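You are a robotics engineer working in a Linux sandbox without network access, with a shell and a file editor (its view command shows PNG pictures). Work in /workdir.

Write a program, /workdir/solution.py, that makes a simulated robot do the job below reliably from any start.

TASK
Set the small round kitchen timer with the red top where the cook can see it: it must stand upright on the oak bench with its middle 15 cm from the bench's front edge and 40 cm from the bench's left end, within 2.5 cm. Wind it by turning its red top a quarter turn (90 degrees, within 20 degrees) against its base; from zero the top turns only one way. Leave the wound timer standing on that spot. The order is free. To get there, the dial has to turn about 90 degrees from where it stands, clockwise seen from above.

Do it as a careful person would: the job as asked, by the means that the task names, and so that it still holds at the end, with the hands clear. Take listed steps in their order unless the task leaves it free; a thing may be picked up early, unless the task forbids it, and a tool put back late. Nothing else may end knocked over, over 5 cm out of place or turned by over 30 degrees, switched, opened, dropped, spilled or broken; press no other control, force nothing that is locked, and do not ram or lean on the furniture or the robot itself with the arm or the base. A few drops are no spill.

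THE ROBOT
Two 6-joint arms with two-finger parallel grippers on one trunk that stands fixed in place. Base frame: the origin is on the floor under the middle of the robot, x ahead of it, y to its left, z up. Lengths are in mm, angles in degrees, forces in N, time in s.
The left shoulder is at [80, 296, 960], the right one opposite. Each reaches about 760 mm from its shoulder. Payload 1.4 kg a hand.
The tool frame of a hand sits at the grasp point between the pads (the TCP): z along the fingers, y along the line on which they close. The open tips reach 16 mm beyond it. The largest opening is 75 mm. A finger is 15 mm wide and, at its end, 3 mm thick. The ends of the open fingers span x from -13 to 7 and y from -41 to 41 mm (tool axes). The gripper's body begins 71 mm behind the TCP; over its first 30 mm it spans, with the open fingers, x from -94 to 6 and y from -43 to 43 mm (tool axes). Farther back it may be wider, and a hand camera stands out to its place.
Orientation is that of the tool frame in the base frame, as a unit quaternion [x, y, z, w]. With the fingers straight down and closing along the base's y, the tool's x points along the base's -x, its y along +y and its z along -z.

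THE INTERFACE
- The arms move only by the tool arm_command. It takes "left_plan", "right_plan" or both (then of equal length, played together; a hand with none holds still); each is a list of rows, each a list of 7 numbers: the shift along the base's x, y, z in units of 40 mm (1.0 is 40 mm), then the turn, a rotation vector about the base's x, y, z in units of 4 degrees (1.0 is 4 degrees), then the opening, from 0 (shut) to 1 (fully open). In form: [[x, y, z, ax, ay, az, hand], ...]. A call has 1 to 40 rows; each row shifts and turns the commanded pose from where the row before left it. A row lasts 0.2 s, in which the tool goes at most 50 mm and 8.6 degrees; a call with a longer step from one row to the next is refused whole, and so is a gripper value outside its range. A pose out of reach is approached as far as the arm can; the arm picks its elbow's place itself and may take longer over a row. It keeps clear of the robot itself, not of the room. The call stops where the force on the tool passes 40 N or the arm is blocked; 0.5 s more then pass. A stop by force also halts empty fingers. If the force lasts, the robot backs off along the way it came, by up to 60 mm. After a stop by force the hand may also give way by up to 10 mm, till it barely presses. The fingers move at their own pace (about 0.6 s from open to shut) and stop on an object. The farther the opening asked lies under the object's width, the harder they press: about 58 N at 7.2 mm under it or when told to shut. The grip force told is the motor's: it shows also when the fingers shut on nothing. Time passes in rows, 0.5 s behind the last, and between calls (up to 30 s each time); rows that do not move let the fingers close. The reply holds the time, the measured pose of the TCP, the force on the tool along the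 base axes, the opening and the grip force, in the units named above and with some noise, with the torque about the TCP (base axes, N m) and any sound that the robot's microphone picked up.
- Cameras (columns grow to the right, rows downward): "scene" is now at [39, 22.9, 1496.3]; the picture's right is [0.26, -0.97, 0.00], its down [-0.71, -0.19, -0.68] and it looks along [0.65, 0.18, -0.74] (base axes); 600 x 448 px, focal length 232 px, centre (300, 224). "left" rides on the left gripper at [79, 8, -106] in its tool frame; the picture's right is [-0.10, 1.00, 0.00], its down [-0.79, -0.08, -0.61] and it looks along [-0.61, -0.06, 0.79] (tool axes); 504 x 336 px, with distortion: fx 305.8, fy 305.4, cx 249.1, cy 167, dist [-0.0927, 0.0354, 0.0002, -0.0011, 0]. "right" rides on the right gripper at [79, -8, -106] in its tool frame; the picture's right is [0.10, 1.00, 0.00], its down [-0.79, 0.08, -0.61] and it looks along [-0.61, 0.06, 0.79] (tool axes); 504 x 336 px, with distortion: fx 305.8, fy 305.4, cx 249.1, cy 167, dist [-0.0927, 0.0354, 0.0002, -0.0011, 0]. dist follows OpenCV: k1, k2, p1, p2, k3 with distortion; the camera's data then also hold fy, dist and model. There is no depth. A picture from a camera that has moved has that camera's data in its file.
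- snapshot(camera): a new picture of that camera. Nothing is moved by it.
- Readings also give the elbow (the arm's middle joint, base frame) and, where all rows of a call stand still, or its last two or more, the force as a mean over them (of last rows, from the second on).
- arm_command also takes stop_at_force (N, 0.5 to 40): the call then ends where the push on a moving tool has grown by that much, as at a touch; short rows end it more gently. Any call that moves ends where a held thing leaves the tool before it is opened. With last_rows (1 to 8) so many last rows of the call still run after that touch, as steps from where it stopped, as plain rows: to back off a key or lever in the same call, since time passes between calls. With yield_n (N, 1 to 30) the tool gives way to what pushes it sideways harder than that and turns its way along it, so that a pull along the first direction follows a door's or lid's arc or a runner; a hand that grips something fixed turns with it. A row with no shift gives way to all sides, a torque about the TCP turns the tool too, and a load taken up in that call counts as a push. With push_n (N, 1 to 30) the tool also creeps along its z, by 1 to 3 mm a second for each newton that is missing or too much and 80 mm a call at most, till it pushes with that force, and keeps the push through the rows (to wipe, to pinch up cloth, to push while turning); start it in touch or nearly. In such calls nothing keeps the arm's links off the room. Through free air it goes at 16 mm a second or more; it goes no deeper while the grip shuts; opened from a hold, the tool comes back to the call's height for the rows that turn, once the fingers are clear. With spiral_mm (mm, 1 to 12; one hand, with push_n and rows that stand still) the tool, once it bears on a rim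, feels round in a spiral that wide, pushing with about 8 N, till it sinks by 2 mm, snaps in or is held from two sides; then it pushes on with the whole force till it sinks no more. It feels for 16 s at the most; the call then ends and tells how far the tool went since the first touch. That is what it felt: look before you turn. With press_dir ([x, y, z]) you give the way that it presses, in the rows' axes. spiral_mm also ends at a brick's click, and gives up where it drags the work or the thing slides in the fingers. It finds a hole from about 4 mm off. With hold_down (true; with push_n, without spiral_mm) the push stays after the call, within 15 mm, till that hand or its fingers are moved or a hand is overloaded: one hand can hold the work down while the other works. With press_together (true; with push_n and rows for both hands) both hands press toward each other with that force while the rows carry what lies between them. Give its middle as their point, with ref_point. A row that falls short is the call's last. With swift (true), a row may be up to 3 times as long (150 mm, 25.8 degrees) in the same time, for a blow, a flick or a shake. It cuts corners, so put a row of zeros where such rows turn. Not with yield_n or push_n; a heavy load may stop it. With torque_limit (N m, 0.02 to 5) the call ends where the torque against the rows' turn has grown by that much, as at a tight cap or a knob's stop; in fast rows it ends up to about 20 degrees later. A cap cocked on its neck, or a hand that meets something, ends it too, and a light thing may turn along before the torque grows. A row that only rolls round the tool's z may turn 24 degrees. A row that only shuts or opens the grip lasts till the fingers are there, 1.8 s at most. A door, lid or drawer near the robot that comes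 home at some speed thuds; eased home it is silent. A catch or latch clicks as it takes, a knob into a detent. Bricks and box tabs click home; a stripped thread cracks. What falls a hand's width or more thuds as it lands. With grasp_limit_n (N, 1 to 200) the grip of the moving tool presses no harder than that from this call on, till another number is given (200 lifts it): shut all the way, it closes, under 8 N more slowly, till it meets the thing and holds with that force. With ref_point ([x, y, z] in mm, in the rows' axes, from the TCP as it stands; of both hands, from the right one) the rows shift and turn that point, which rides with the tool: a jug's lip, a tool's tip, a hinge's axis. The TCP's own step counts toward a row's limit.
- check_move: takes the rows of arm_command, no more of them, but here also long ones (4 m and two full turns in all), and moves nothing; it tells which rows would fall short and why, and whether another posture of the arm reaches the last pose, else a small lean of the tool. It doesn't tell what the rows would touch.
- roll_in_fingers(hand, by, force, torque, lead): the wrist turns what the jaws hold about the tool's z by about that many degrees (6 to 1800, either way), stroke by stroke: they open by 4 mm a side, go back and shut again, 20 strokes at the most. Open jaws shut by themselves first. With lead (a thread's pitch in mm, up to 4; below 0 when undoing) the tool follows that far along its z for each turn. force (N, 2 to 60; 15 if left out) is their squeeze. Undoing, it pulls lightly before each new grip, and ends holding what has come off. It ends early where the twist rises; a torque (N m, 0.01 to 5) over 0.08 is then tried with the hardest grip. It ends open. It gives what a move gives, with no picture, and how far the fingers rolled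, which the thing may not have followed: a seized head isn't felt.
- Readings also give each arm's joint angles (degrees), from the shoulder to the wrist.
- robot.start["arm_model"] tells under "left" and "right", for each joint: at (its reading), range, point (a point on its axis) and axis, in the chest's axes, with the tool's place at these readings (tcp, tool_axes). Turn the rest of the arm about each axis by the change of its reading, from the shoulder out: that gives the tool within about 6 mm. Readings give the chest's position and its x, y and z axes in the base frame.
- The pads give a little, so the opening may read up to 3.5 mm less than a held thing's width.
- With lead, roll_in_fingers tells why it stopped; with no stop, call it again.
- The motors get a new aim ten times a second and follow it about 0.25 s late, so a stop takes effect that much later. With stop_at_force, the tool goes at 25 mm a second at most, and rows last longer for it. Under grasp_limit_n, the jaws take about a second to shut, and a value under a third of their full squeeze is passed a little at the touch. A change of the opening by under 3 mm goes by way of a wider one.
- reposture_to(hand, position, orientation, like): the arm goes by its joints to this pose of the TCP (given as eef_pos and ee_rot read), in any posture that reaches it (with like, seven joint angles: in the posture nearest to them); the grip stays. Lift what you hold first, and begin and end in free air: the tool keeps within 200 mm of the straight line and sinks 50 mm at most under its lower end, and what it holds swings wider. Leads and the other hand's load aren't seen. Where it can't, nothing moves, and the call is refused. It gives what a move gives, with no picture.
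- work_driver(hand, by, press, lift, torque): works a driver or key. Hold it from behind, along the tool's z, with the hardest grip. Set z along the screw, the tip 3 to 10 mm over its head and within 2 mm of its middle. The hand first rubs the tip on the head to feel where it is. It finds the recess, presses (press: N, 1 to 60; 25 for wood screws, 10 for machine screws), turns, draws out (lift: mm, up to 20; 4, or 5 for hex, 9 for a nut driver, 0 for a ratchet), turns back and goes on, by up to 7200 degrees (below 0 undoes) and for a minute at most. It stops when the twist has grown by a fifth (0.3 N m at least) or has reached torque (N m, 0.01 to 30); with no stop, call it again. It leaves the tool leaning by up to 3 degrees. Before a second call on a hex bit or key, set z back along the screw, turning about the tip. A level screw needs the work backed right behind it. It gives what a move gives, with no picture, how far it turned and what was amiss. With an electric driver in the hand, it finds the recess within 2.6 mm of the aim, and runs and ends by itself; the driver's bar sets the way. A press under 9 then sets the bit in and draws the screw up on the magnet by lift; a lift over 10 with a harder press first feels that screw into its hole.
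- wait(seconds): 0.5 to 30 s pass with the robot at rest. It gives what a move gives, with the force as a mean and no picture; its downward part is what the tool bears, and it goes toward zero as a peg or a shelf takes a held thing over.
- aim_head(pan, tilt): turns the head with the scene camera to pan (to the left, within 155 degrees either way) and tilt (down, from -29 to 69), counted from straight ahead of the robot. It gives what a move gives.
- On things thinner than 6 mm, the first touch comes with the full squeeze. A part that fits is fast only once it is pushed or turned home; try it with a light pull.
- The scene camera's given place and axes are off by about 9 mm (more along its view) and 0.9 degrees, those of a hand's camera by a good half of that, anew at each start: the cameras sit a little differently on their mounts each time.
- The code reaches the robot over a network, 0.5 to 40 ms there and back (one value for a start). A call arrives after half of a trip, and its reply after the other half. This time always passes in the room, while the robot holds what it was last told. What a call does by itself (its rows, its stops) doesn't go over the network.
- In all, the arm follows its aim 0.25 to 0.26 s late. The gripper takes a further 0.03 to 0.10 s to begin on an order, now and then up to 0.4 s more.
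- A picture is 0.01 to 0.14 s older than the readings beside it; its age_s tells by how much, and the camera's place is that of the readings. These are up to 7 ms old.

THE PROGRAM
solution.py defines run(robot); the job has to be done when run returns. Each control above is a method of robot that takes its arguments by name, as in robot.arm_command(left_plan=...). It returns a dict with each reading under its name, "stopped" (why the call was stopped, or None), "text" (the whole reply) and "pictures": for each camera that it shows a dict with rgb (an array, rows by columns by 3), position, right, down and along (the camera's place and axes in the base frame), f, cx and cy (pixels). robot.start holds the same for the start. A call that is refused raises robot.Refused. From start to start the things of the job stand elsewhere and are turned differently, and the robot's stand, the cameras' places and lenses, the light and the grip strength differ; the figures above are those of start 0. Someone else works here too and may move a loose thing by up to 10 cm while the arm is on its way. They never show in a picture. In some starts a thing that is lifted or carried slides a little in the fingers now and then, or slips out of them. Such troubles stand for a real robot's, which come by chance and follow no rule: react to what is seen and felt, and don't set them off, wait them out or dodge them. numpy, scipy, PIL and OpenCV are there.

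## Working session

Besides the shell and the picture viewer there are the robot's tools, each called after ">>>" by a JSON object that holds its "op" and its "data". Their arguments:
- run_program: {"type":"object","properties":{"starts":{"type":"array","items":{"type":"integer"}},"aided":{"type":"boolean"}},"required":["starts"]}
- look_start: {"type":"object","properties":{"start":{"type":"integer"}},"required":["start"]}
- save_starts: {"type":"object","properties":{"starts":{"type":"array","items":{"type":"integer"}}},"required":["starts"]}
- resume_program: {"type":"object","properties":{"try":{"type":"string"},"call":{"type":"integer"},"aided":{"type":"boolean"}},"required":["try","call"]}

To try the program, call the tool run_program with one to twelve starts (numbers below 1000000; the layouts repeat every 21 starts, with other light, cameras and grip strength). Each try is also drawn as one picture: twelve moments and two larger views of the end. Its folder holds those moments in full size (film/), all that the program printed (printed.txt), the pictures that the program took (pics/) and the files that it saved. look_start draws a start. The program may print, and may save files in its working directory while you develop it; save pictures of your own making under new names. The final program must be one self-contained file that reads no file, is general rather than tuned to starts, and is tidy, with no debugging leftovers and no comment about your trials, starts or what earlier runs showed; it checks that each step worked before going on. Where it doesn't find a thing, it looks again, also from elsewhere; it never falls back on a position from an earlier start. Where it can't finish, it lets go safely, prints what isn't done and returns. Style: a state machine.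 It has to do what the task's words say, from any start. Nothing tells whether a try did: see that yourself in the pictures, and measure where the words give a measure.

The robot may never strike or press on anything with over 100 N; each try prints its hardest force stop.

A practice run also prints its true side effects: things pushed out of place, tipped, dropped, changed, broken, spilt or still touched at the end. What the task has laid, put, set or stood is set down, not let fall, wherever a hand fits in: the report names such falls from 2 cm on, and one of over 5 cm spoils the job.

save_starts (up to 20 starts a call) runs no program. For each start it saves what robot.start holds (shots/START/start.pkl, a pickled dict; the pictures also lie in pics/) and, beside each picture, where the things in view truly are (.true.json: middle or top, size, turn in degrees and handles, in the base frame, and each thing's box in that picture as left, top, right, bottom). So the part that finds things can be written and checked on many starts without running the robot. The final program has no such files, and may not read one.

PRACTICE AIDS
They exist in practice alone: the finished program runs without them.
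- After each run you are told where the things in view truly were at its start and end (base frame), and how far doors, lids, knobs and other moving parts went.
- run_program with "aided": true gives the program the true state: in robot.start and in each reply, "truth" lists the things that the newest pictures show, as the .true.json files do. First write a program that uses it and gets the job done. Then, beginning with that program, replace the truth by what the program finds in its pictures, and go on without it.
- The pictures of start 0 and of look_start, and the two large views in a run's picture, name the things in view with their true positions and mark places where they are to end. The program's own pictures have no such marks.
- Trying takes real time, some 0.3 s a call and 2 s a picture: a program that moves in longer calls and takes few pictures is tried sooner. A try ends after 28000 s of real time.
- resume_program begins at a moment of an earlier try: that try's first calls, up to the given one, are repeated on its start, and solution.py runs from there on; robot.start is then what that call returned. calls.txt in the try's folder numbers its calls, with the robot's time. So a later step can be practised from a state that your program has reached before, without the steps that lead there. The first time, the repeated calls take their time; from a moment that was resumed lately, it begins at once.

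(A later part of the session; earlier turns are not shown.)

```bash
cd /workdir && cat job.py
```

```text
"""Stand the kitchen timer on its spot on the bench and wind it a quarter turn.

The head camera finds the bench's edges, the timer and what stands round it. One hand fetches the
timer. The left hand then turns it until its pointer faces the robot, presses it lightly on the
bench and turns the top, while the hand's camera reads the pointer against the scale.

Lengths are in mm and angles in degrees. A heading is counted anticlockwise from the base's x.
"""
import copy
from dataclasses import dataclass, replace

import cv2
import numpy as np
from scipy.optimize import least_squares
from scipy.spatial.transform import Rotation

# The job.
FROM_FRONT, FROM_LEFT_END = 150.0, 400.0
SPOT_TOLERANCE = 15.0
WIND_AIM = 93.0                 # a little over a quarter turn, as a wound timer runs down
WIND_RANGE = (85.0, 100.0)

# The timer, by heights over its foot.
RADIUS = 31.0
POINTER_HEIGHTS = (23.0, 31.0)
BAND_BOTTOM, BAND_TOP = 35.5, 50.0
NUMBER_HEIGHTS = (44.0, 48.5)
NUMBER_PITCH = 60.0
CAP_PROFILE = ((31.0, 50.0), (30.2, 53.5), (28.5, 57.0), (25.0, 59.6), (20.0, 62.0), (10.0, 62.5))
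CAP_MIDDLE = 54.0

# The bench. Its height is only a first guess, until a hand's camera has measured it.
USUAL_BENCH_HEIGHT = 900.0
BENCH_THICKNESS = 34.0

# The gripper, in tool axes.
FINGERTIPS = np.array([[5.8, -39.3, 16.0], [5.8, 39.3, 16.0]])
FINGER_HEEL = np.array([-94.0, 72.0, -71.0])
HAND_CAMERA = np.array([79.0, 0.0, -106.0])

# How the hands work.
SURVEY_VIEWS = ((45, 45), (35, 66), (-10, 66), (20, 28), (0, 50))
SEARCH_VIEWS = ((0, 50), (-30, 50), (30, 50), (0, 66))
TRAVEL_HEIGHT = 130.0           # of an empty hand over the bench
CARRY_HEIGHT = 16.0             # of the timer's foot over the bench
HOVER = 70.0                    # how far the hand stands off the timer between two grips
SWING = 55.0                    # how far the hand swings to either side of its arm
TOP_GRIP_HEIGHT = 53.0          # the pads bear on the top alone
WHOLE_GRIP_HEIGHT = 40.0        # the pads bear on top and base together
MAX_TROUBLES, MAX_GRIPS = 8, 16

UP = np.array([0.0, 0.0, 1.0])


class Trouble(Exception):
    """A step did not work; the robot lets go, clears the bench and looks again."""


class CannotFinish(Exception):
    """There is no way left to do the job."""


# ---------------------------------------------------------------------------------------- geometry

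def unit(v):
    return v / np.linalg.norm(v, axis=-1, keepdims=True)


def wrap(angle, period=360.0):
    return (angle + period / 2) % period - period / 2


def direction(heading):
    a = np.radians(heading)
    return np.stack([np.cos(a), np.sin(a), np.zeros_like(a)], axis=-1)


def heading_of(v):
    return float(np.degrees(np.arctan2(v[1], v[0])))


def flat_distance(a, b):
    return float(np.linalg.norm((a - b)[:2]))


def rotation(rotvec):
    return Rotation.from_rotvec(rotvec, degrees=True).as_matrix()


def rotvec_between(start, end):
    return Rotation.from_matrix(end @ start.T).as_rotvec(degrees=True)


def tool_axes(heading, pitch):
    """Axes of a hand that points along heading, pitch below level, and closes sideways."""
    ahead = direction(heading)
    z = ahead * np.cos(np.radians(pitch)) - UP * np.sin(np.radians(pitch))
    y = np.cross(UP, ahead)
    return np.column_stack([np.cross(y, z), y, z])


def circle(radius, height, headings):
    return radius * direction(headings) + height * UP


@dataclass
class TimerPose:
    """The middle of the timer's foot, and how its axis leans, as one camera sees them."""
    foot: np.ndarray
    lean: np.ndarray

    def place(self, local):
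        return self.foot + local @ self.lean.T

    def side_facing(self, point):
        return heading_of(self.lean.T @ (point - self.foot))

    @property
    def tilt(self):
        return float(np.degrees(np.arccos(min(1.0, self.lean[2, 2]))))


@dataclass
class Grip:
    """A way to hold the timer between the pads."""
    heading: float
    pitch: float
    height: float

    def pose(self, timer, standoff=0.0):
        axes = tool_axes(self.heading, self.pitch)
        past_axis = 4.0 * direction(self.heading)
        return timer.place(self.height * UP + past_axis - standoff * axes[:, 2]), timer.lean @ axes


# ------------------------------------------------------------------------------------------ vision

class View:
    """A picture with its camera."""

    def __init__(self, picture):
        self.rgb = np.asarray(picture["rgb"], np.float32)
        self.position = np.array(picture["position"], float)
        self.axes = np.array([picture["right"], picture["down"], picture["along"]], float)
        self.focal = np.array([picture["f"], picture.get("fy", picture["f"])], float)
        self.centre = np.array([picture["cx"], picture["cy"]], float)
        self.distortion = np.array(picture.get("dist", np.zeros(5)), float)

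    def remounted(self, shift, turn=(0.0, 0.0, 0.0)):
        """The same picture, with the camera shifted and turned in its own axes."""
        view = copy.copy(self)
        view.position = self.position + self.axes.T @ shift
        view.axes = rotation(turn) @ self.axes
        return view

    def project(self, points):
        x, y, z = np.moveaxis((points - self.position) @ self.axes.T, -1, 0)
        x, y = x / np.maximum(z, 1.0), y / np.maximum(z, 1.0)
        k1, k2, p1, p2, k3 = self.distortion
        r2 = x * x + y * y
        gain = 1 + r2 * (k1 + r2 * (k2 + r2 * k3))
        u = x * gain + 2 * p1 * x * y + p2 * (r2 + 2 * x * x)
        v = y * gain + 2 * p2 * x * y + p1 * (r2 + 2 * y * y)
        return np.stack([u, v], axis=-1) * self.focal + self.centre

    def rays(self, pixels):
        scaled = (np.reshape(pixels, (-1, 1, 2)) - self.centre) / self.focal
        ideal = cv2.undistortPoints(scaled, np.eye(3), self.distortion)[:, 0]
        return unit(np.column_stack([ideal, np.ones(len(ideal))]) @ self.axes)

    def on_level(self, pixels, level):
        rays = self.rays(pixels)
        return self.position + rays * (level - self.position[2]) / rays[:, 2:]

    def shows(self, pixels, margin=3):
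        size = np.array(self.rgb.shape[1::-1])
        return np.all((pixels > margin) & (pixels < size - 1 - margin), axis=-1)


def sample(image, pixels):
    """The image at a two-dimensional array of pixel positions."""
    return cv2.remap(image, np.clip(pixels, -1e4, 1e4).astype(np.float32), None, cv2.INTER_LINEAR,
                     borderMode=cv2.BORDER_REPLICATE)


def redness(rgb):
    red, green, blue = np.moveaxis(rgb, -1, 0)
    return red - green - np.abs(green - blue)


def relative_redness(rgb):
    return redness(rgb) / (rgb[..., 0] + rgb[..., 1] + 20)


def red_blobs(view):
    """For each red patch, where it would lie if it were as wide as the timer's cap."""
    smooth = cv2.GaussianBlur(view.rgb, (0, 0), 0.8)
    mask = (relative_redness(smooth) > 0.28) & (smooth[..., 0] > 50)
    _, labels, stats, _ = cv2.connectedComponentsWithStats(mask.astype(np.uint8))
    areas = stats[1:, cv2.CC_STAT_AREA]
    places = []
    for index in np.argsort(-areas)[:6]:
        if areas[index] >= 40:
            rays = view.rays(np.argwhere(labels == index + 1)[:, ::-1])
            middle = unit(rays.mean(axis=0))
            width = np.ptp(rays @ unit(np.cross(middle, UP)) / (rays @ middle)) + 1.5 / view.focal[0]
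            places.append(view.position + middle * 2 * RADIUS / width)
    return places


def falling_edges(image, pixels, normals, reach):
    """Where the image falls most steeply along each normal, and by how much."""
    offsets = np.arange(-reach - 1, reach + 1.01, 0.25)
    profiles = sample(image, pixels[:, None] + normals[:, None] * offsets[:, None])
    fall = profiles[:, :-8] - profiles[:, 8:]
    strongest = fall.max(axis=1)
    near = np.abs(np.arange(fall.shape[1]) - fall.argmax(axis=1)[:, None]) < 8
    weights = np.clip(fall - 0.6 * strongest[:, None], 0, None) * near
    offset = (weights * offsets[4:-4]).sum(axis=1) / (weights.sum(axis=1) + 1e-9)
    return pixels + normals * offset[:, None], strongest


def outward_normals(tangents, outward):
    normals = unit(tangents)[:, ::-1] * [1, -1]
    return normals * np.sign(np.sum(normals * outward, axis=1))[:, None]


def timer_edges(view, pose, reach):
    """Match the cap's outline and the white band's lower rim to edges in the picture."""
    cap = np.vstack([circle(r, z, np.arange(0.0, 360.0, 5.0)) for r, z in CAP_PROFILE])
    pixels = view.project(pose.place(cap))
    hull = cv2.convexHull(pixels.astype(np.float32), returnPoints=False)[:, 0]
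    cap, pixels = cap[hull], pixels[hull]
    tangents = unit(np.roll(pixels, -1, axis=0) - pixels) + unit(pixels - np.roll(pixels, 1, axis=0))
    cap_normals = outward_normals(tangents, pixels - pixels.mean(axis=0))
    cap_edges, cap_contrast = falling_edges(redness(view.rgb), pixels, cap_normals, reach)

    rim = circle(RADIUS, BAND_BOTTOM, pose.side_facing(view.position) + np.arange(-66.0, 67.0, 3.0))
    pixels = view.project(pose.place(rim))
    rim_normals = outward_normals(np.gradient(pixels, axis=0), view.project(pose.place(rim - UP)) - pixels)
    rim_edges, rim_contrast = falling_edges(view.rgb[..., 1], pixels, rim_normals, reach)

    edges = np.vstack([cap_edges, rim_edges])
    found = np.concatenate([cap_contrast > 10, rim_contrast > 12]) & view.shows(edges)
    return np.vstack([cap, rim])[found], edges[found], np.vstack([cap_normals, rim_normals])[found], len(edges)


def fit_timer(view, foot, lean_spread):
    """The timer's pose from a guess of its foot, and the share of its edges that agree with it."""
    def pose_of(x):
        lean = rotation([x[3], x[4], 0.0])
        return TimerPose(x[:3] - lean @ (BAND_TOP * UP), lean)

    x = np.concatenate([foot + BAND_TOP * UP, [0.0, 0.0]])
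    width = 2 * RADIUS * view.focal[0] / np.linalg.norm(x[:3] - view.position)
    for reach in np.maximum(1.5, width * np.array([0.12, 0.08, 0.05, 0.03, 0.02])):
        if (x[:3] - view.position) @ view.axes[2] < 2 * RADIUS:
            return None, 0.0
        points, edges, normals, sought = timer_edges(view, pose_of(x), reach)
        if len(points) < 30:
            return None, 0.0

        def misfit(y):
            across = np.sum((view.project(pose_of(y).place(points)) - edges) * normals, axis=1)
            return np.concatenate([across, y[3:] / lean_spread])

        result = least_squares(misfit, x, loss="cauchy", f_scale=max(0.4, reach / 4), max_nfev=25)
        x = result.x
    return pose_of(x), np.sum(np.abs(result.fun[:-2]) < 0.6 + width / 200) / sought


def timer_close_up(view, expected):
    """The timer's pose in the picture of a hand's camera, or None."""
    best, best_share = None, 0.6
    for foot in [p - CAP_MIDDLE * UP for p in red_blobs(view)[:2]] + [expected]:
        if np.linalg.norm(foot - expected) < 160:
            pose, share = fit_timer(view, foot, lean_spread=5.0)
            if share > best_share:
                best, best_share = pose, share
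            if best_share > 0.85:
                break
    return best


def timer_from_afar(view, level):
    """The foot of a timer that stands on the given level in the head camera's picture, or None."""
    best, best_share = None, 0.6
    for place in red_blobs(view):
        cap = view.on_level(view.project(place), level + CAP_MIDDLE)[0]
        size_ratio = np.linalg.norm(cap - view.position) / np.linalg.norm(place - view.position)
        if 0.7 < size_ratio < 1.3 and np.linalg.norm(cap[:2]) < 1100:
            pose, share = fit_timer(view, cap - CAP_MIDDLE * UP, lean_spread=0.3)
            if share > best_share:
                cap = view.on_level(view.project(pose.place(CAP_MIDDLE * UP)), level + CAP_MIDDLE)[0]
                best, best_share = cap - CAP_MIDDLE * UP, share
    return best


def read_scale(view, pose):
    """The side that the base's pointer is on, and how far it is past a number; None if hidden."""
    def unrolled(heights, sides):
        pixels = view.project(pose.place(np.array([circle(RADIUS, z, sides) for z in np.linspace(*heights, 7)])))
        return sample(view.rgb, pixels), view.shows(pixels)

    near_side = pose.side_facing(view.position)
    sides = near_side + np.arange(-72.0, 72.1, 0.5)
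    base, shown = unrolled(POINTER_HEIGHTS, sides)
    red = np.median(relative_redness(base) * shown, axis=0)
    red -= np.median(red)
    peak = red.argmax()
    if red[peak] < 0.1 or abs(sides[peak] - near_side) > 66:
        return None
    pointer = np.average(sides, weights=np.clip(red - red[peak] / 2, 0, None) * (abs(sides - sides[peak]) < 10))

    sides = near_side + np.arange(-66.0, 66.1, 0.5)
    band, shown = unrolled(NUMBER_HEIGHTS, sides)
    if not shown.all():
        return None
    light = band.mean(axis=(0, 2))[None]
    paper = cv2.morphologyEx(light, cv2.MORPH_CLOSE, np.ones((1, 61), np.uint8))
    ink = (1 - light / paper)[0] * np.cos(np.radians(sides - near_side)) ** 2
    phase = np.sum(ink * np.exp(2j * np.pi * (pointer - sides) / NUMBER_PITCH))
    if abs(phase) < 0.35 * ink.sum():
        return None
    return pointer, np.angle(phase) * NUMBER_PITCH / (2 * np.pi)


def fingertip_pixel(view, near, reach=34):
    """The far end of the dark finger that comes up to near from the picture's bottom."""
    corner = np.round(near).astype(int) - reach
    patch = cv2.GaussianBlur(view.rgb[..., 0], (0, 0), 0.7)[corner[1]:, corner[0]:][:3 * reach, :2 * reach]
    patch = cv2.resize(patch, None, fx=4, fy=4, interpolation=cv2.INTER_LINEAR)
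    threshold = (np.percentile(patch[-2 * reach:], 20) + np.median(patch[:2 * reach])) / 2
    dark = cv2.morphologyEx((patch < threshold).astype(np.uint8), cv2.MORPH_OPEN,
                            cv2.getStructuringElement(cv2.MORPH_ELLIPSE, (13, 13)))
    labels = cv2.connectedComponents(dark)[1]
    rows, columns = np.nonzero(labels == np.bincount(labels[-1], minlength=2)[1:].argmax() + 1)
    if len(rows) == 0:
        return None
    return corner + (np.array([columns[rows < rows.min() + 8].mean(), rows.min()]) - 1.5) / 4


def camera_shift(view, tips):
    """The shift of a hand's camera that brings the open fingertips to where it shows them, or None."""
    pixels = [fingertip_pixel(view, near) for near in view.project(tips)]
    if any(pixel is None for pixel in pixels):
        return None
    result = least_squares(lambda s: (view.remounted(s).project(tips) - pixels).ravel(), np.zeros(3))
    return result.x if np.abs(result.fun).max() < 2.5 else None


def wood_mask(view, level):
    """Where the picture has the colour of the bench in front of the robot."""
    red, green, blue = np.moveaxis(cv2.GaussianBlur(view.rgb, (0, 0), 0.6), -1, 0)
    total = red + green + blue + 30
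    colour = np.dstack([(green - blue) / total, (red - green) / total, total])
    x, y = np.meshgrid(np.arange(420.0, 620.0, 8.0), np.arange(-350.0, 350.0, 8.0))
    pixels = view.project(np.dstack([x, y, np.full_like(x, level)]))
    seen = sample(colour, pixels)[view.shows(pixels)]
< truncated lines 360-638 >
...       foot = timer_from_afar(view, self.bench.level)
            if foot is not None:
                break
        else:
            self.on_spot = False
            raise Trouble("no upright timer is in sight")
        self.timer, self.spot = TimerPose(foot, np.eye(3)), self.bench.spot
        self.space = FreeSpace(view, self.bench, foot)
        miss = flat_distance(foot, self.spot)
        self.on_spot = miss <= SPOT_TOLERANCE
        print(f"The timer stands {miss:.0f} mm from its spot and is wound by {self.dial:.0f} degrees.")
        if self.on_spot and self.wound and self.pointer is not None:
            print("Done.")
            return None
        return self.plan_fetch if miss > 60.0 else self.plan_visit

    def plan_fetch(self):
        """Choose the hand and grip that reach the timer with the most room."""
        def cost(hand, grip):
            crowding = max(0.0, 30.0 - self.space.clearance(self.timer.foot, grip))
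            return crowding + 0.1 * abs(grip.heading - hand.bearing(self.timer.foot)) - 0.5 * grip.pitch

        options = []
        for hand in (self.right, self.left):
            for pitch in np.arange(40.0, 23.0, -2.0):
                camera_rise = (tool_axes(0.0, pitch) @ HAND_CAMERA)[2]
                height = float(np.clip(28.0 - camera_rise, WHOLE_GRIP_HEIGHT, BAND_TOP + 2.0))
                grips = [Grip(hand.bearing(self.timer.foot) + swing, pitch, height) for swing in range(-50, 51, 5)]
                options += [(hand, grip) for grip in grips if self.possible(hand, grip, self.timer.foot)]
        if not options:
            raise Trouble("no hand can get at the timer")
        self.hand, self.grip = min(options, key=lambda option: cost(*option))
        self.after_grip = self.fetch
        return self.come_in

    def plan_visit(self):
        """The timer is at its spot or near it: the left hand takes over."""
        pitch, low, high = self.working_range()
        self.hand, self.grip = self.left, Grip((low + high) / 2, pitch, WHOLE_GRIP_HEIGHT)
        self.after_grip = None
        return self.come_in

    def come_in(self):
        """Bring the hand from its parking place to where its camera sees the timer."""
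        hand, grip = self.hand, self.grip
        if hand.camera_shift is None:
            self.calibrate_camera(hand)
        standoff = min(150.0, (TRAVEL_HEIGHT - grip.height) / np.sin(np.radians(grip.pitch)))
        position, axes = grip.pose(self.timer, standoff)
        hand.move(self.over_front_strip(position, grip.heading), axes)
        hand.move(position)
        from_afar = self.timer.foot
        self.watch_timer(leeway=25.0)
        self.spot = self.spot + self.timer.foot - from_afar if self.after_grip is None else self.spot
        hand.move(*grip.pose(self.timer, HOVER), speed=100.0)
        self.watch_timer()
        return self.close_in if self.after_grip else self.plan_work

    def plan_work(self):
        """From the hover, choose between winding, setting the timer right and leaving."""
        pitch, low, high = self.working_range()
        middle = (low + high) / 2
        misplaced = flat_distance(self.timer.foot, self.spot) > SPOT_TOLERANCE - (4.0 if self.wound else 6.0)
        if self.pointer is not None and self.wound and not misplaced:
            return self.leave
        turn = self.wanted_turn(middle)
        if misplaced or abs(turn) > 20.0:
            heading = np.clip(middle - turn / 2, low, high)
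            self.grip, self.after_grip = Grip(heading, pitch, WHOLE_GRIP_HEIGHT), self.set_right
        else:
            heading = np.clip(middle - turn + (WIND_AIM - self.dial) / 2 + 3.0, low, high)
            self.grip, self.after_grip = Grip(heading, pitch, TOP_GRIP_HEIGHT), self.wind
        self.hand.orbit(self.timer.foot, wrap(heading - self.hand_heading()), rate=40.0)
        self.hand.move(*self.grip.pose(self.timer, HOVER))
        self.watch_timer(leeway=20.0)
        return self.close_in

    def close_in(self):
        """Bring the open fingers round the timer by sight, and shut them."""
        hand, grip = self.hand, self.grip
        self.grips += 1
        if self.grips > MAX_GRIPS:
            raise CannotFinish("the timer has been taken too often")
        position, axes = grip.pose(self.timer, 35.0)
        hand.move(hand.aim + position - hand.position, axes, speed=70.0)
        self.watch_timer()
        hand.settle(grip.pose(self.timer, 35.0)[0], tolerance=[2.5, 2.5, 5.0])
        for _ in range(3):
            hand.settle(grip.pose(self.timer)[0], tolerance=2.0)
            self.watch_timer()
            if np.linalg.norm(grip.pose(self.timer)[0] - hand.position) < 4.0:
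                break
        else:
            raise Trouble("the fingers did not come round the timer")
        self.levels[hand.side] = self.timer.foot[2]
        hand.set_fingers(0.0)
        if not hand.holding:
            raise Trouble(f"the fingers shut to {hand.gap:.0f} mm, not on the timer")
        return self.after_grip

    def fetch(self):
        """Carry the timer out from among the other things, and to its spot or as near as the arm gets."""
        hand, grip = self.hand, self.grip
        foot = self.spot.copy()
        toward_arm = self.bench.rightward * (1.0 if hand is self.right else -1.0)
        for _ in range(30):
            if self.possible(hand, replace(grip, heading=hand.bearing(foot)), foot):
                break
            foot += 10.0 * toward_arm
        else:
            raise Trouble("there is no room to set the timer down")
        way_out = max(0.0, self.bench.depth(self.timer.foot) - FROM_FRONT) / (direction(grip.heading) @ self.bench.inward)
        self.carry([(self.timer.foot - min(way_out, 260.0) * direction(grip.heading), grip.heading),
                    (foot, hand.bearing(foot))])
        return self.leave

    def set_right(self):
        """Lift the timer a little and set it on its spot, with the pointer turned toward the robot."""
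        _, low, high = self.working_range()
        self.carry([(self.spot, np.clip(self.grip.heading + self.wanted_turn((low + high) / 2), low, high))])
        return self.step_back

    def wind(self):
        """Press the timer lightly on the bench and turn its top in steps, reading the scale after each."""
        hand = self.hand
        _, low, high = self.working_range()
        if not self.watch_timer():
            raise Trouble("the pointer is not to be seen")
        pressed = 6.0
        hand.shift(-UP * pressed)
        for _ in range(12):
            heading = self.hand_heading()
            turn = np.clip(np.clip(WIND_AIM - self.dial, -24.0, 24.0), heading - high - 5.0, heading - low + 5.0)
            if abs(turn) < 2.5:
                break
            before = self.dial
            hand.orbit(self.timer.foot, -turn, rate=20.0)
            self.dial += turn / 2
            if not self.watch_timer(leeway=15.0):
                self.dial += turn / 2
                break
            if abs(turn) > 8.0 and (self.dial - before) / turn < 0.6 and pressed < 20.0:
                pressed += 4.0
                hand.shift(-UP * 4.0)
        hand.set_fingers(1.0)
        return self.step_back

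    def step_back(self):
        """Draw the open fingers off the timer and see how it stands."""
        self.back_off(self.hand, HOVER)
        self.watch_timer(leeway=20.0)
        return self.plan_work

    def leave(self):
        self.withdraw(self.hand)
        return self.locate_timer

    def recover(self):
        """Let go safely and clear the bench, to start again from what can be seen."""
        self.pointer = None
        if self.bench.corner is None:
            return self.clear_view
        for hand in (self.left, self.right):
            self.let_go(hand)
            self.withdraw(hand)
        return self.locate_timer

    def give_up(self, reason):
        for hand in (self.left, self.right) if self.bench.corner is not None else ():
            for step in (self.let_go, self.withdraw):
                try:
                    step(hand)
                except (Trouble, self.robot.Refused) as trouble:
                    print(f"{step.__name__}: {trouble}")
        print(f"Not finished: {reason}.")
        if not self.on_spot:
            print("The timer is not known to stand on its spot.")
        if not self.wound:
            print(f"The timer is not wound by a quarter turn; it was last read at {self.dial:.0f} degrees.")

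    # Looking

    def head_view(self, pan, tilt):
        self.robot.aim_head(pan=pan, tilt=tilt)
        return View(self.robot.snapshot(camera="scene")["pictures"]["scene"])

    def calibrate_camera(self, hand):
        """Find how the hand's camera sits, from two pictures of the fingertips that agree."""
        shifts = self.camera_shifts[hand.side]
        for sideways in (0.0, 50.0, -50.0, 100.0):
            position = np.array([0.0, hand.shoulder[1] + sideways, self.bench.level + 110.0])
            position -= self.bench.inward * (self.bench.depth(position) + 10.0)
            hand.move(position, tool_axes(0.0, 75.0))
            shift = camera_shift(hand.picture(), hand.fingertips())
            if shift is not None and any(other is not None and np.linalg.norm(shift - other) < 2.0 for other in shifts):
                hand.camera_shift = shift
                return
            shifts.append(shift)
        raise Trouble(f"the {hand.side} camera does not show the fingertips clearly")

    def watch_timer(self, leeway=10.0):
        """See that the timer stands where it should, and note its pose. True if the scale was read."""
        view = self.hand.view()
        pose = timer_close_up(view, self.timer.foot)
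        if pose is None or pose.tilt > 15.0:
            raise Trouble("the hand's camera shows no upright timer")
        if flat_distance(pose.foot, self.timer.foot) > leeway:
            raise Trouble(f"the timer is {flat_distance(pose.foot, self.timer.foot):.0f} mm from where it was")
        self.timer = pose
        if np.linalg.norm(pose.foot - view.position) > 240.0:
            return False
        reading = read_scale(view, pose)
        if reading is not None:
            self.pointer = reading[0]
            self.dial += wrap(reading[1] - self.dial, NUMBER_PITCH)
        return reading is not None

    # Planning

    @property
    def wound(self):
        return WIND_RANGE[0] <= self.dial <= WIND_RANGE[1]

    def hand_heading(self):
        return wrap(heading_of(self.hand.axes[:, 1]) - 90.0)

    def possible(self, hand, grip, foot):
        reach = hand.spare_reach(*grip.pose(TimerPose(foot, np.eye(3))))
        return reach >= 8.0 and self.space.clearance(foot, grip) >= 6.0

    def working_range(self):
        """The pitch, and the least and greatest heading, at which the left hand can work round the timer."""
        bearing = self.left.bearing(self.spot)
        for swing in np.arange(SWING, 0.0, -10.0):
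            for pitch in (55.0, 50.0, 45.0):
                if all(self.possible(self.left, Grip(heading, pitch, TOP_GRIP_HEIGHT), foot)
                       for heading in bearing + np.linspace(-swing, swing, 5) for foot in (self.spot, self.timer.foot)):
                    return pitch, bearing - swing, bearing + swing
        raise Trouble("the left hand has no room to work at the spot")

    def wanted_turn(self, heading):
        """The turn that makes the pointer face a hand of this heading; a half turn while it is hidden."""
        return 180.0 if self.pointer is None else wrap(heading + 180.0 - self.pointer)

    def over_front_strip(self, position, heading):
        """The point at travel height, back along heading from position, that is over the bench's free front."""
        ahead = direction(heading)
        back = np.clip((self.bench.depth(position) - 120.0) / max(0.5, ahead @ self.bench.inward), 0.0, 250.0)
        return np.append((position - back * ahead)[:2], self.bench.level + TRAVEL_HEIGHT)

    # Moving

    def carry(self, route):
        """Take the held timer low over the bench through (foot, heading) pairs, and set it down at the last."""
        hand = self.hand
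        level, start_axes = self.timer.foot[2], hand.aim_axes
        self.on_spot = False
        foot_in_tool = hand.axes.T @ (self.timer.foot - hand.position)
        lift = CARRY_HEIGHT
        for foot, heading in [(self.timer.foot, self.grip.heading)] + route:
            axes = rotation(UP * (heading - self.grip.heading)) @ start_axes
            resting = np.append(foot[:2], level) - axes @ foot_in_tool
            hand.move(resting + lift * UP, axes, speed=120.0)
            for _ in range(3):
                if hand.holding and hand.position[2] - resting[2] < 7.0:
                    lift += 5.0
                    hand.shift(5.0 * UP)
            if not hand.holding:
                raise Trouble("the timer has slipped out of the fingers")
        if self.pointer is not None:
            self.pointer += heading - self.grip.heading
        self.timer = TimerPose(hand.position + hand.axes @ foot_in_tool, self.timer.lean)
        self.watch_timer(leeway=25.0)
        hand.shift((foot - self.timer.foot) * [1, 1, 0])
        self.set_down(hand, hand.position[2] - (self.timer.foot[2] - level))
        self.timer = TimerPose(np.append(foot[:2], level), self.timer.lean)

    def set_down(self, hand, resting_height):
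        """Lower the held timer until the bench stops it, and open the fingers."""
        hand.shift(UP * min(0.0, resting_height - hand.aim[2]), speed=40.0)
        for _ in range(10):
            before = hand.position[2]
            hand.shift(-4.0 * UP)
            if before - hand.position[2] < 1.2 and hand.aim[2] < hand.position[2] - 8.0:
                break
        hand.shift(4.0 * UP)
        hand.set_fingers(1.0)

    def let_go(self, hand):
        if hand.holding:
            self.set_down(hand, self.levels.get(hand.side, self.bench.level) + self.grip.height)
        elif hand.opening < 1.0:
            hand.set_fingers(1.0)

    def back_off(self, hand, distance):
        """Draw the hand back along its fingers, taking up the arm's sag."""
        hand.move(hand.position - distance * hand.axes[:, 2] + 6.0 * UP, speed=100.0)

    def withdraw(self, hand):
        """Back out the way the hand came in, and park it."""
        if hand.parked:
            return
        below_travel = self.bench.level + TRAVEL_HEIGHT - hand.position[2]
        if below_travel > 30.0:
            self.back_off(hand, min(HOVER + 20.0, below_travel))
        hand.move(self.over_front_strip(hand.position, wrap(heading_of(hand.axes[:, 1]) - 90.0)))
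        self.park(hand)

    def park(self, hand):
        heading = np.sign(hand.shoulder[1]) * 60.0
        position = hand.shoulder + 260.0 * direction(heading)
        hand.move(np.append(position[:2], self.bench.level + TRAVEL_HEIGHT + 10.0), tool_axes(heading, 70.0))
        hand.parked = True


def run(robot):
    Job(robot).run()
```

```bash
cd /workdir && sed -n 355,645p job.py
```

```text
    total = red + green + blue + 30
    colour = np.dstack([(green - blue) / total, (red - green) / total, total])
    x, y = np.meshgrid(np.arange(420.0, 620.0, 8.0), np.arange(-350.0, 350.0, 8.0))
    pixels = view.project(np.dstack([x, y, np.full_like(x, level)]))
    seen = sample(colour, pixels)[view.shows(pixels)]
    wood = np.median(seen[seen[:, 0] >= 0.6 * np.percentile(seen[:, 0], 85)], axis=0)
    return ((np.abs(colour[..., 0] / wood[0] - 1.05) < 0.4) & (np.abs(colour[..., 1] - wood[1]) < 0.045)
            & (colour[..., 2] > 0.42 * wood[2])).astype(np.float32)


def wood_ends(view, wood, starts, outward, length):
    """On lines that run outward from the starts, the points where a stretch of wood ends."""
    step = 2.0
    lines = starts[:, None] + np.arange(0.0, length, step)[:, None] * outward
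    pixels = view.project(lines)
    shown = view.shows(pixels)
    on_wood = (sample(wood, pixels) > 0.5) & shown
    yellow = sample(view.rgb[..., 1] - view.rgb[..., 2], pixels)
    ends = []
    for i, k in np.argwhere(on_wood[:, 15:-13] & ~on_wood[:, 16:-12]) + [0, 15]:
        if on_wood[i, k - 15:k].mean() > 0.85 and on_wood[i, k + 1:k + 12].mean() < 0.15 and shown[i, k + 12]:
            across = yellow[i, k - 7:k + 9]
            inner, outer = across[:3].mean(), across[-3:].mean()
            if inner - outer > 8:
                covered = np.clip((across - outer) / (inner - outer), 0, 1).sum() - 0.5
                ends.append(lines[i, k - 7] + outward * step * covered)
    return np.reshape(ends, (-1, 3))


def straight_edge(points, axis):
    """The most points that lie on one line roughly square to the given base axis."""
    best = points[:0]
    for slope in np.tan(np.radians(np.arange(-12.0, 12.1, 0.5))) if len(points) else ():
        offsets = points[:, axis] - slope * points[:, 1 - axis]
        together = np.abs(offsets[:, None] - offsets) < 3.5
        line = points[together[together.sum(axis=1).argmax()]]
        if len(line) > len(best):
            best = line
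    return best


class Bench:
    """The bench's front left corner, fitted together with the way the head camera sits on its mount."""

    MOUNT_SPREAD = np.array([5.0, 5.0, 8.0, 0.55, 0.55, 0.55])

    def __init__(self):
        self.level = USUAL_BENCH_HEIGHT
        self.sightings = []         # (view, "front" or "left", pixels along that edge)
        self.mount = np.zeros(6)
        self.corner, self.inward, self.rightward = None, None, None

    def add_view(self, view):
        wood = wood_mask(view, self.level)
        starts = np.array([[560.0, y, self.level - BENCH_THICKNESS] for y in np.arange(-600.0, 600.0, 10.0)])
        front = straight_edge(wood_ends(view, wood, starts, direction(180.0), 400.0), axis=0)
        starts = np.array([[x, 300.0, self.level] for x in np.arange(200.0, 900.0, 6.0)])
        left = straight_edge(wood_ends(view, wood, starts, direction(90.0), 500.0), axis=1)
        self.sightings += [(view, edge, view.project(points))
                           for edge, points in (("front", front), ("left", left)) if len(points) >= 18]

    def _offsets(self, x, view, edge, pixels):
        """How far the pixels lie off their edge, for mount x[:6], corner x[6:8] and heading x[8]."""
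        level = self.level - (BENCH_THICKNESS if edge == "front" else 0.0)
        points = view.remounted(x[:3], x[3:6]).on_level(pixels, level)
        return (points[:, :2] - x[6:8]) @ direction(x[8] + (0.0 if edge == "front" else 90.0))[:2]

    def fit(self):
        """Fit the sightings, dropping those that disagree. True if both edges are well seen."""
        def misfit(x):
            return np.concatenate([x[:6] / self.MOUNT_SPREAD]
                                  + [self._offsets(x, *s) / np.sqrt(len(s[2]) / 2) for s in self.sightings])

        while all(sum(s[1] == edge for s in self.sightings) >= 2 for edge in ("front", "left")):
            x = least_squares(misfit, least_squares(misfit, np.zeros(9)).x, loss="cauchy").x
            errors = [np.abs(self._offsets(x, *s)).mean() for s in self.sightings]
            if max(errors) < 4.0:
                self.mount, self.corner = x[:6], np.append(x[6:8], self.level)
                self.inward, self.rightward = direction(x[8]), direction(x[8] - 90.0)
                return True
            del self.sightings[int(np.argmax(errors))]
        return False

    def corrected(self, view):
        return view.remounted(self.mount[:3], self.mount[3:])

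    def depth(self, points):
        """How far points lie behind the front edge."""
        return (points - self.corner) @ self.inward

    @property
    def spot(self):
        return self.corner + FROM_FRONT * self.inward + FROM_LEFT_END * self.rightward


class FreeSpace:
    """For each place on the bench, how far it is from anything but the timer."""

    CELL = 4.0
    ORIGIN = np.array([100.0, -800.0])

    def __init__(self, view, bench, foot):
        x, y = np.meshgrid(np.arange(250), np.arange(400))
        cells = np.dstack([self.ORIGIN + self.CELL * np.dstack([x, y]), np.full(x.shape, bench.level)])
        wood = wood_mask(view, bench.level)
        rims = [circle(RADIUS + 7, z, np.arange(0.0, 360.0, 15.0)) for z in (-3.0, CAP_PROFILE[-1][1])]
        cv2.fillConvexPoly(wood, cv2.convexHull(view.project(foot + np.vstack(rims)).round().astype(np.int32)), 1.0)
        pixels = view.project(cells)
        on_bench = (bench.depth(cells) > 40) & ((cells - bench.corner) @ bench.rightward > 40)
        taken = ((sample(wood, pixels) < 0.5) & view.shows(pixels) & on_bench).astype(np.uint8)
        taken = cv2.morphologyEx(taken, cv2.MORPH_OPEN, np.ones((4, 4), np.uint8))
        self.distance = self.CELL * cv2.distanceTransform(1 - taken, cv2.DIST_L2, 5)

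    def clearance(self, foot, grip):
        """The least room round a hand that comes in along its heading to this grip."""
        axes = tool_axes(0.0, grip.pitch)
        heel, tip = axes @ FINGER_HEEL, axes @ FINGERTIPS[1]
        outline = [tip[:2], (tip[:2] + heel[:2]) / 2] + [(x, heel[1]) for x in np.arange(heel[0], -260, -15)]
        outline = np.array([(x + 4.0, y * side) for x, y in outline for side in (-1, -0.5, 0, 0.5, 1)])
        points = foot + outline[:, :1] * direction(grip.heading) + outline[:, 1:] * direction(grip.heading + 90.0)
        return float(sample(self.distance, ((points[:, :2] - self.ORIGIN) / self.CELL)[None]).min())


# ------------------------------------------------------------------------------------------- hands

class Hand:
    """One arm. Its joints are soft, so the pose that it aims at and the one that it reads differ."""

    def __init__(self, robot, side):
        self.robot, self.side = robot, side
        self._read(robot.start)
        self.aim, self.aim_axes = self.position, self.axes
        self.opening = 1.0
        self.camera_shift = None
        self.parked = False

        model = robot.start["arm_model"][side]
        joints = np.array(model["point"]) + robot.start["chest position"]
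        roll_axis = unit(np.array(model["axis"][6]))
        wrist = joints[6] + roll_axis * ((joints[5] - joints[6]) @ roll_axis)
        self.shoulder = np.append(joints[0][:2], joints[1][2])
        self.shoulder_offset = flat_distance(joints[1], joints[0])
        self.arm_length = np.linalg.norm(joints[3] - joints[1]) + np.linalg.norm(joints[4] - joints[3])
        self.wrist_length = np.linalg.norm(wrist - joints[4])
        self.wrist_in_tool = np.array(model["tool_axes"]) @ (wrist - robot.start["chest position"] - model["tcp"])

    def _read(self, reply):
        self.position = np.array(reply[self.side + "_eef_pos"], float)
        self.axes = Rotation.from_quat(reply[self.side + "_ee_rot"]).as_matrix()
        self.gap = reply[self.side + "_finger_gap"]

    def bearing(self, point):
        return heading_of(point - self.shoulder)

    def spare_reach(self, position, axes):
        """How much further the arm could stretch from this pose."""
        wrist = position + axes @ self.wrist_in_tool
        outward = direction(self.bearing(wrist))
        link = unit(outward * (axes[:, 2] @ outward) + UP * axes[2, 2])
        stretch = wrist - self.wrist_length * link - self.shoulder - self.shoulder_offset * outward
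        return self.arm_length - np.linalg.norm(stretch)

    @property
    def holding(self):
        return self.opening < 1.0 and abs(self.gap - 2 * RADIUS) < 7.0

    def follow(self, poses):
        """Aim at the poses in turn, one in each row."""
        rows = []
        for position, axes in poses:
            rows.append([*(position - self.aim) / 40.0, *rotvec_between(self.aim_axes, axes) / 4.0, self.opening])
            self.aim, self.aim_axes = position, axes
        self.parked = False
        for first in range(0, len(rows), 40):
            reply = self.robot.arm_command(**{self.side + "_plan": np.array(rows[first:first + 40]).tolist()})
            self._read(reply)
            if reply["stopped"]:
                self.aim, self.aim_axes = self.position, self.axes
                raise Trouble(f"the {self.side} arm was stopped: {reply['stopped']}")

    def move(self, position, axes=None, speed=180.0):
        """Aim along a straight line, easing in and out."""
        shift = position - self.aim
        turn = np.zeros(3) if axes is None else rotvec_between(self.aim_axes, axes)
        rows = max(1, int(np.ceil(np.pi / 2 * max(np.linalg.norm(shift) / (0.2 * speed), np.linalg.norm(turn) / 8.0))))
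        shares = (1 - np.cos(np.linspace(0.0, np.pi, rows + 1)[1:])) / 2
        self.follow([(self.aim + s * shift, rotation(s * turn) @ self.aim_axes) for s in shares])

    def shift(self, by, speed=60.0):
        self.move(self.aim + by, speed=speed)

    def settle(self, position, tolerance):
        """Correct the aim until the hand reads position, within a tolerance along each base axis."""
        for _ in range(6):
            error = position - self.position
            if np.all(np.abs(error) <= tolerance):
                return
            self.shift(error)

    def orbit(self, point, angle, rate=30.0):
        """Swing anticlockwise round the vertical through a point."""
        rows = max(1, int(np.ceil(abs(angle) / (0.2 * rate))))
        arm = self.position - point
        turns = [rotation(UP * angle * (row + 1) / rows) for row in range(rows)]
        self.follow([(self.aim + turn @ arm - arm, turn @ self.aim_axes) for turn in turns])

    def set_fingers(self, opening):
        self.opening = opening
        self.follow([(self.aim, self.aim_axes)] * 3)

    def picture(self):
        return View(self.robot.snapshot(camera=self.side)["pictures"][self.side])

    def view(self):
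        return self.picture().remounted(self.camera_shift)

    def fingertips(self):
        return self.position + FINGERTIPS @ self.axes.T


# ----------------------------------------------------------------------------------------- the job

class Job:
    """The state machine: each state is a method that returns the next one, or None at the end."""

    def __init__(self, robot):
        self.robot = robot
        self.left, self.right = Hand(robot, "left"), Hand(robot, "right")
        self.camera_shifts = {hand.side: [camera_shift(View(robot.start["pictures"][hand.side]), hand.fingertips())]
                              for hand in (self.left, self.right)}
        self.bench, self.space = Bench(), None
        self.levels = {}            # the bench's height as each hand has measured it
        self.hand, self.grip = None, None
        self.after_grip = None      # the state that follows a good grip
        self.timer = None           # its pose, in the working hand's readings once that has seen it
        self.spot = None            # where it is to stand, in the same readings
        self.pointer = None         # the side of the timer that its pointer is on, if known
        self.dial = 0.0             # how far it is wound
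        self.on_spot = False
        self.troubles = self.grips = 0

    def run(self):
        state = self.clear_view
        try:
            while state:
                try:
                    state = state()
                except (Trouble, self.robot.Refused) as trouble:
                    print(f"{state.__name__}: {trouble}")
                    self.troubles += 1
                    if self.troubles > MAX_TROUBLES:
                        raise CannotFinish("too many steps went wrong") from trouble
                    state = self.recover
        except CannotFinish as reason:
            self.give_up(reason)

    # States

    def clear_view(self):
        """Lift both hands over the bench's height and park them at the sides."""
        for hand in (self.left, self.right):
            if not hand.parked:
                hand.shift(UP * max(0.0, self.bench.level + 115.0 - hand.aim[2]), speed=150.0)
                self.park(hand)
        return self.survey_bench

    def survey_bench(self):
        """Find the bench's front edge and left end, from several head poses."""
        for offset in (0, 8, -8):
            for pan, tilt in SURVEY_VIEWS:
                self.bench.add_view(self.head_view(pan + offset, tilt))
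            if self.bench.fit():
                return self.locate_timer
        raise CannotFinish("the bench's edges were not found")

    def locate_timer(self):
        """With the hands parked, see where the timer stands; finish, or choose what comes next."""
        if self.levels:
            self.bench.level = np.mean(list(self.levels.values()))
            if not self.bench.fit():
                return self.survey_bench
        for pan, tilt in SEARCH_VIEWS:
            view = self.bench.corrected(self.head_view(pan, tilt))
            foot = timer_from_afar(view, self.bench.level)
            if foot is not None:
                break
        else:
            self.on_spot = False
            raise Trouble("no upright timer is in sight")
        self.timer, self.spot = TimerPose(foot, np.eye(3)), self.bench.spot
        self.space = FreeSpace(view, self.bench, foot)
```

```bash
cd /workdir && cat dev_solution.py; ls runs/007_start0 runs/007_start0/pics | head -80; cat kin.py
```

```text
import sys, time, pickle, traceback; sys.path.insert(0,'/workdir')
import numpy as np
import job
np.set_printoptions(precision=1,suppress=True,linewidth=220)
def tt(r):
    d={x['name']:x for x in r.get('truth',[])}; t=d.get('kitchen timer',{})
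    return f"T {t.get('centre')} yaw {t.get('yaw')} tilt {t.get('tilt')} dial {d.get('dial',{}).get('now')}"
class Wrap:
    def __init__(s,r): s.r=r; s.start=r.start; s.Refused=r.Refused; s.n=0; s.last=r.start; s.log=[]
    def __getattr__(s,k):
        def f(**kw):
            r=getattr(s.r,k)(**kw); s.n+=1; s.last=r
            s.log.append((s.n,k,{a:b for a,b in r.items() if a!='pictures'}))
            if k=='arm_command':
                h=J.left if 'left_plan' in kw else J.right; n=h.side
                extra=[l for l in r['text'].split('\n') if not l.startswith(('t:','left_','right_','chest','head','left joints','right joints'))]
                print(f"  #{s.n} {r['t']:.1f} {n[0]} rows {len(kw[n+'_plan'])} aim",h.aim,'err',np.array(r[n+'_eef_pos'])-h.aim,'F',r[n+'_wrist_force'],'gap',r[n+'_finger_gap'],tt(r),r['stopped'] or '',extra or '')
            return r
        return f
def run(robot):
    global J
    sys.stdout=open('log.txt','w',buffering=1)
    W=Wrap(robot); J=job.Job(W)
    for name in 'clear_view survey_bench locate_timer plan_fetch plan_visit come_in plan_work close_in fetch set_right wind step_back leave recover'.split():
        def mk(f,name):
            def g():
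                print('STATE',name,J.grip,J.hand and J.hand.side); r=f()
                if name=='locate_timer': print('  LOC',J.timer.foot,'spot',J.spot,'mount',J.bench.mount,len(J.bench.sightings),tt(W.last))
                return r
            g.__name__=name; return g
        setattr(J,name,mk(getattr(J,name),name))
    wt=J.watch_timer
    def w(**kw):
        r=wt(**kw); h=J.hand
        print(f'  #{W.n} SEE',J.timer.foot,'lean',job.Rotation.from_matrix(J.timer.lean).as_rotvec(degrees=True)[:2],'tool',h.axes.T@(J.timer.place(J.grip.height*job.UP)-h.position),'read',r,'ptr',J.pointer and round(job.wrap(J.pointer)),'dial %.1f'%J.dial,tt(W.last))
        return r
    J.watch_timer=w
    try: J.run()
    except Exception: print(traceback.format_exc())
    print('shifts',J.camera_shifts,J.left.camera_shift,J.right.camera_shift,J.levels)
    pickle.dump(W.log,open('log.pkl','wb'))
runs/007_start0:
calls.txt
film
film.png
log.pkl
log.txt
pics
printed.txt
solution.py

runs/007_start0/pics:
000_left.json
000_left.png
000_right.json
000_right.png
000_scene.json
000_scene.png
008_scene.json
008_scene.png
010_scene.json
010_scene.png
012_scene.json
012_scene.png
014_scene.json
014_scene.png
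016_scene.json
016_scene.png
018_scene.json
018_scene.png
020_right.json
020_right.png
024_right.json
024_right.png
026_right.json
026_right.png
033_scene.json
033_scene.png
037_right.json
037_right.png
039_right.json
039_right.png
041_right.json
041_right.png
049_right.json
049_right.png
056_scene.json
056_scene.png
060_right.json
060_right.png
062_right.json
062_right.png
064_right.json
064_right.png
072_right.json
072_right.png
079_scene.json
079_scene.png
083_right.json
083_right.png
085_right.json
085_right.png
087_right.json
087_right.png
095_right.json
095_right.png
103_right.json
103_right.png
110_scene.json
110_scene.png
114_right.json
114_right.png
116_right.json
116_right.png
118_right.json
118_right.png
125_scene.json
125_scene.png
128_right.json
128_right.png
131_right.json
import numpy as np, pickle
from scipy.spatial.transform import Rotation as Rot
from scipy.optimize import least_squares
class Arm:
    def __init__(s, model, chest):
        s.at=np.array(model['at']); s.rng=np.array(model['range']); s.pt=np.array(model['point'])+chest; s.ax=np.array(model['axis'])
        s.tcp=np.array(model['tcp'])+chest; s.R=np.array(model['tool_axes']).T
        s.idx=[i for i in range(7) if s.rng[i,1]>s.rng[i,0]]
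    def fk(s,q6,pts=False):
        R=np.eye(3); t=np.zeros(3); P=[]
        for k,i in enumerate(s.idx):
            P.append(R@s.pt[i]+t)
            r=Rot.from_rotvec(s.ax[i]/np.linalg.norm(s.ax[i])*np.radians(q6[k]-s.at[i])).as_matrix()
            t=t+R@(s.pt[i]-r@s.pt[i]); R=R@r
        if pts: return P
        return R@s.tcp+t, R@s.R
    def ik(s,p,R,q0=None):
        q0=s.at[s.idx] if q0 is None else q0
        def f(q):
            a,b=s.fk(q); return np.r_[a-p, 200*Rot.from_matrix(b@R.T).as_rotvec()]
        lo,hi=s.rng[s.idx].T
        r=least_squares(f,np.clip(q0,lo+.1,hi-.1),bounds=(lo,hi))
        return r.x,np.linalg.norm(r.fun)
def toolR(head,pitch,roll=0):
    h,p=np.radians([head,pitch]); d=np.array([np.cos(h),np.sin(h),0]); up=np.array([0,0,1.])
    z=d*np.cos(p)-up*np.sin(p); y=np.cross(up,d); x=np.cross(y,z)
    return np.c_[x,y,z]@Rot.from_euler('z',roll,degrees=True).as_matrix()
st=pickle.load(open('/workdir/shots/0/start.pkl','rb'))
L=Arm(st['arm_model']['left'],np.array(st['chest position'])); Rr=Arm(st['arm_model']['right'],np.array(st['chest position']))
```

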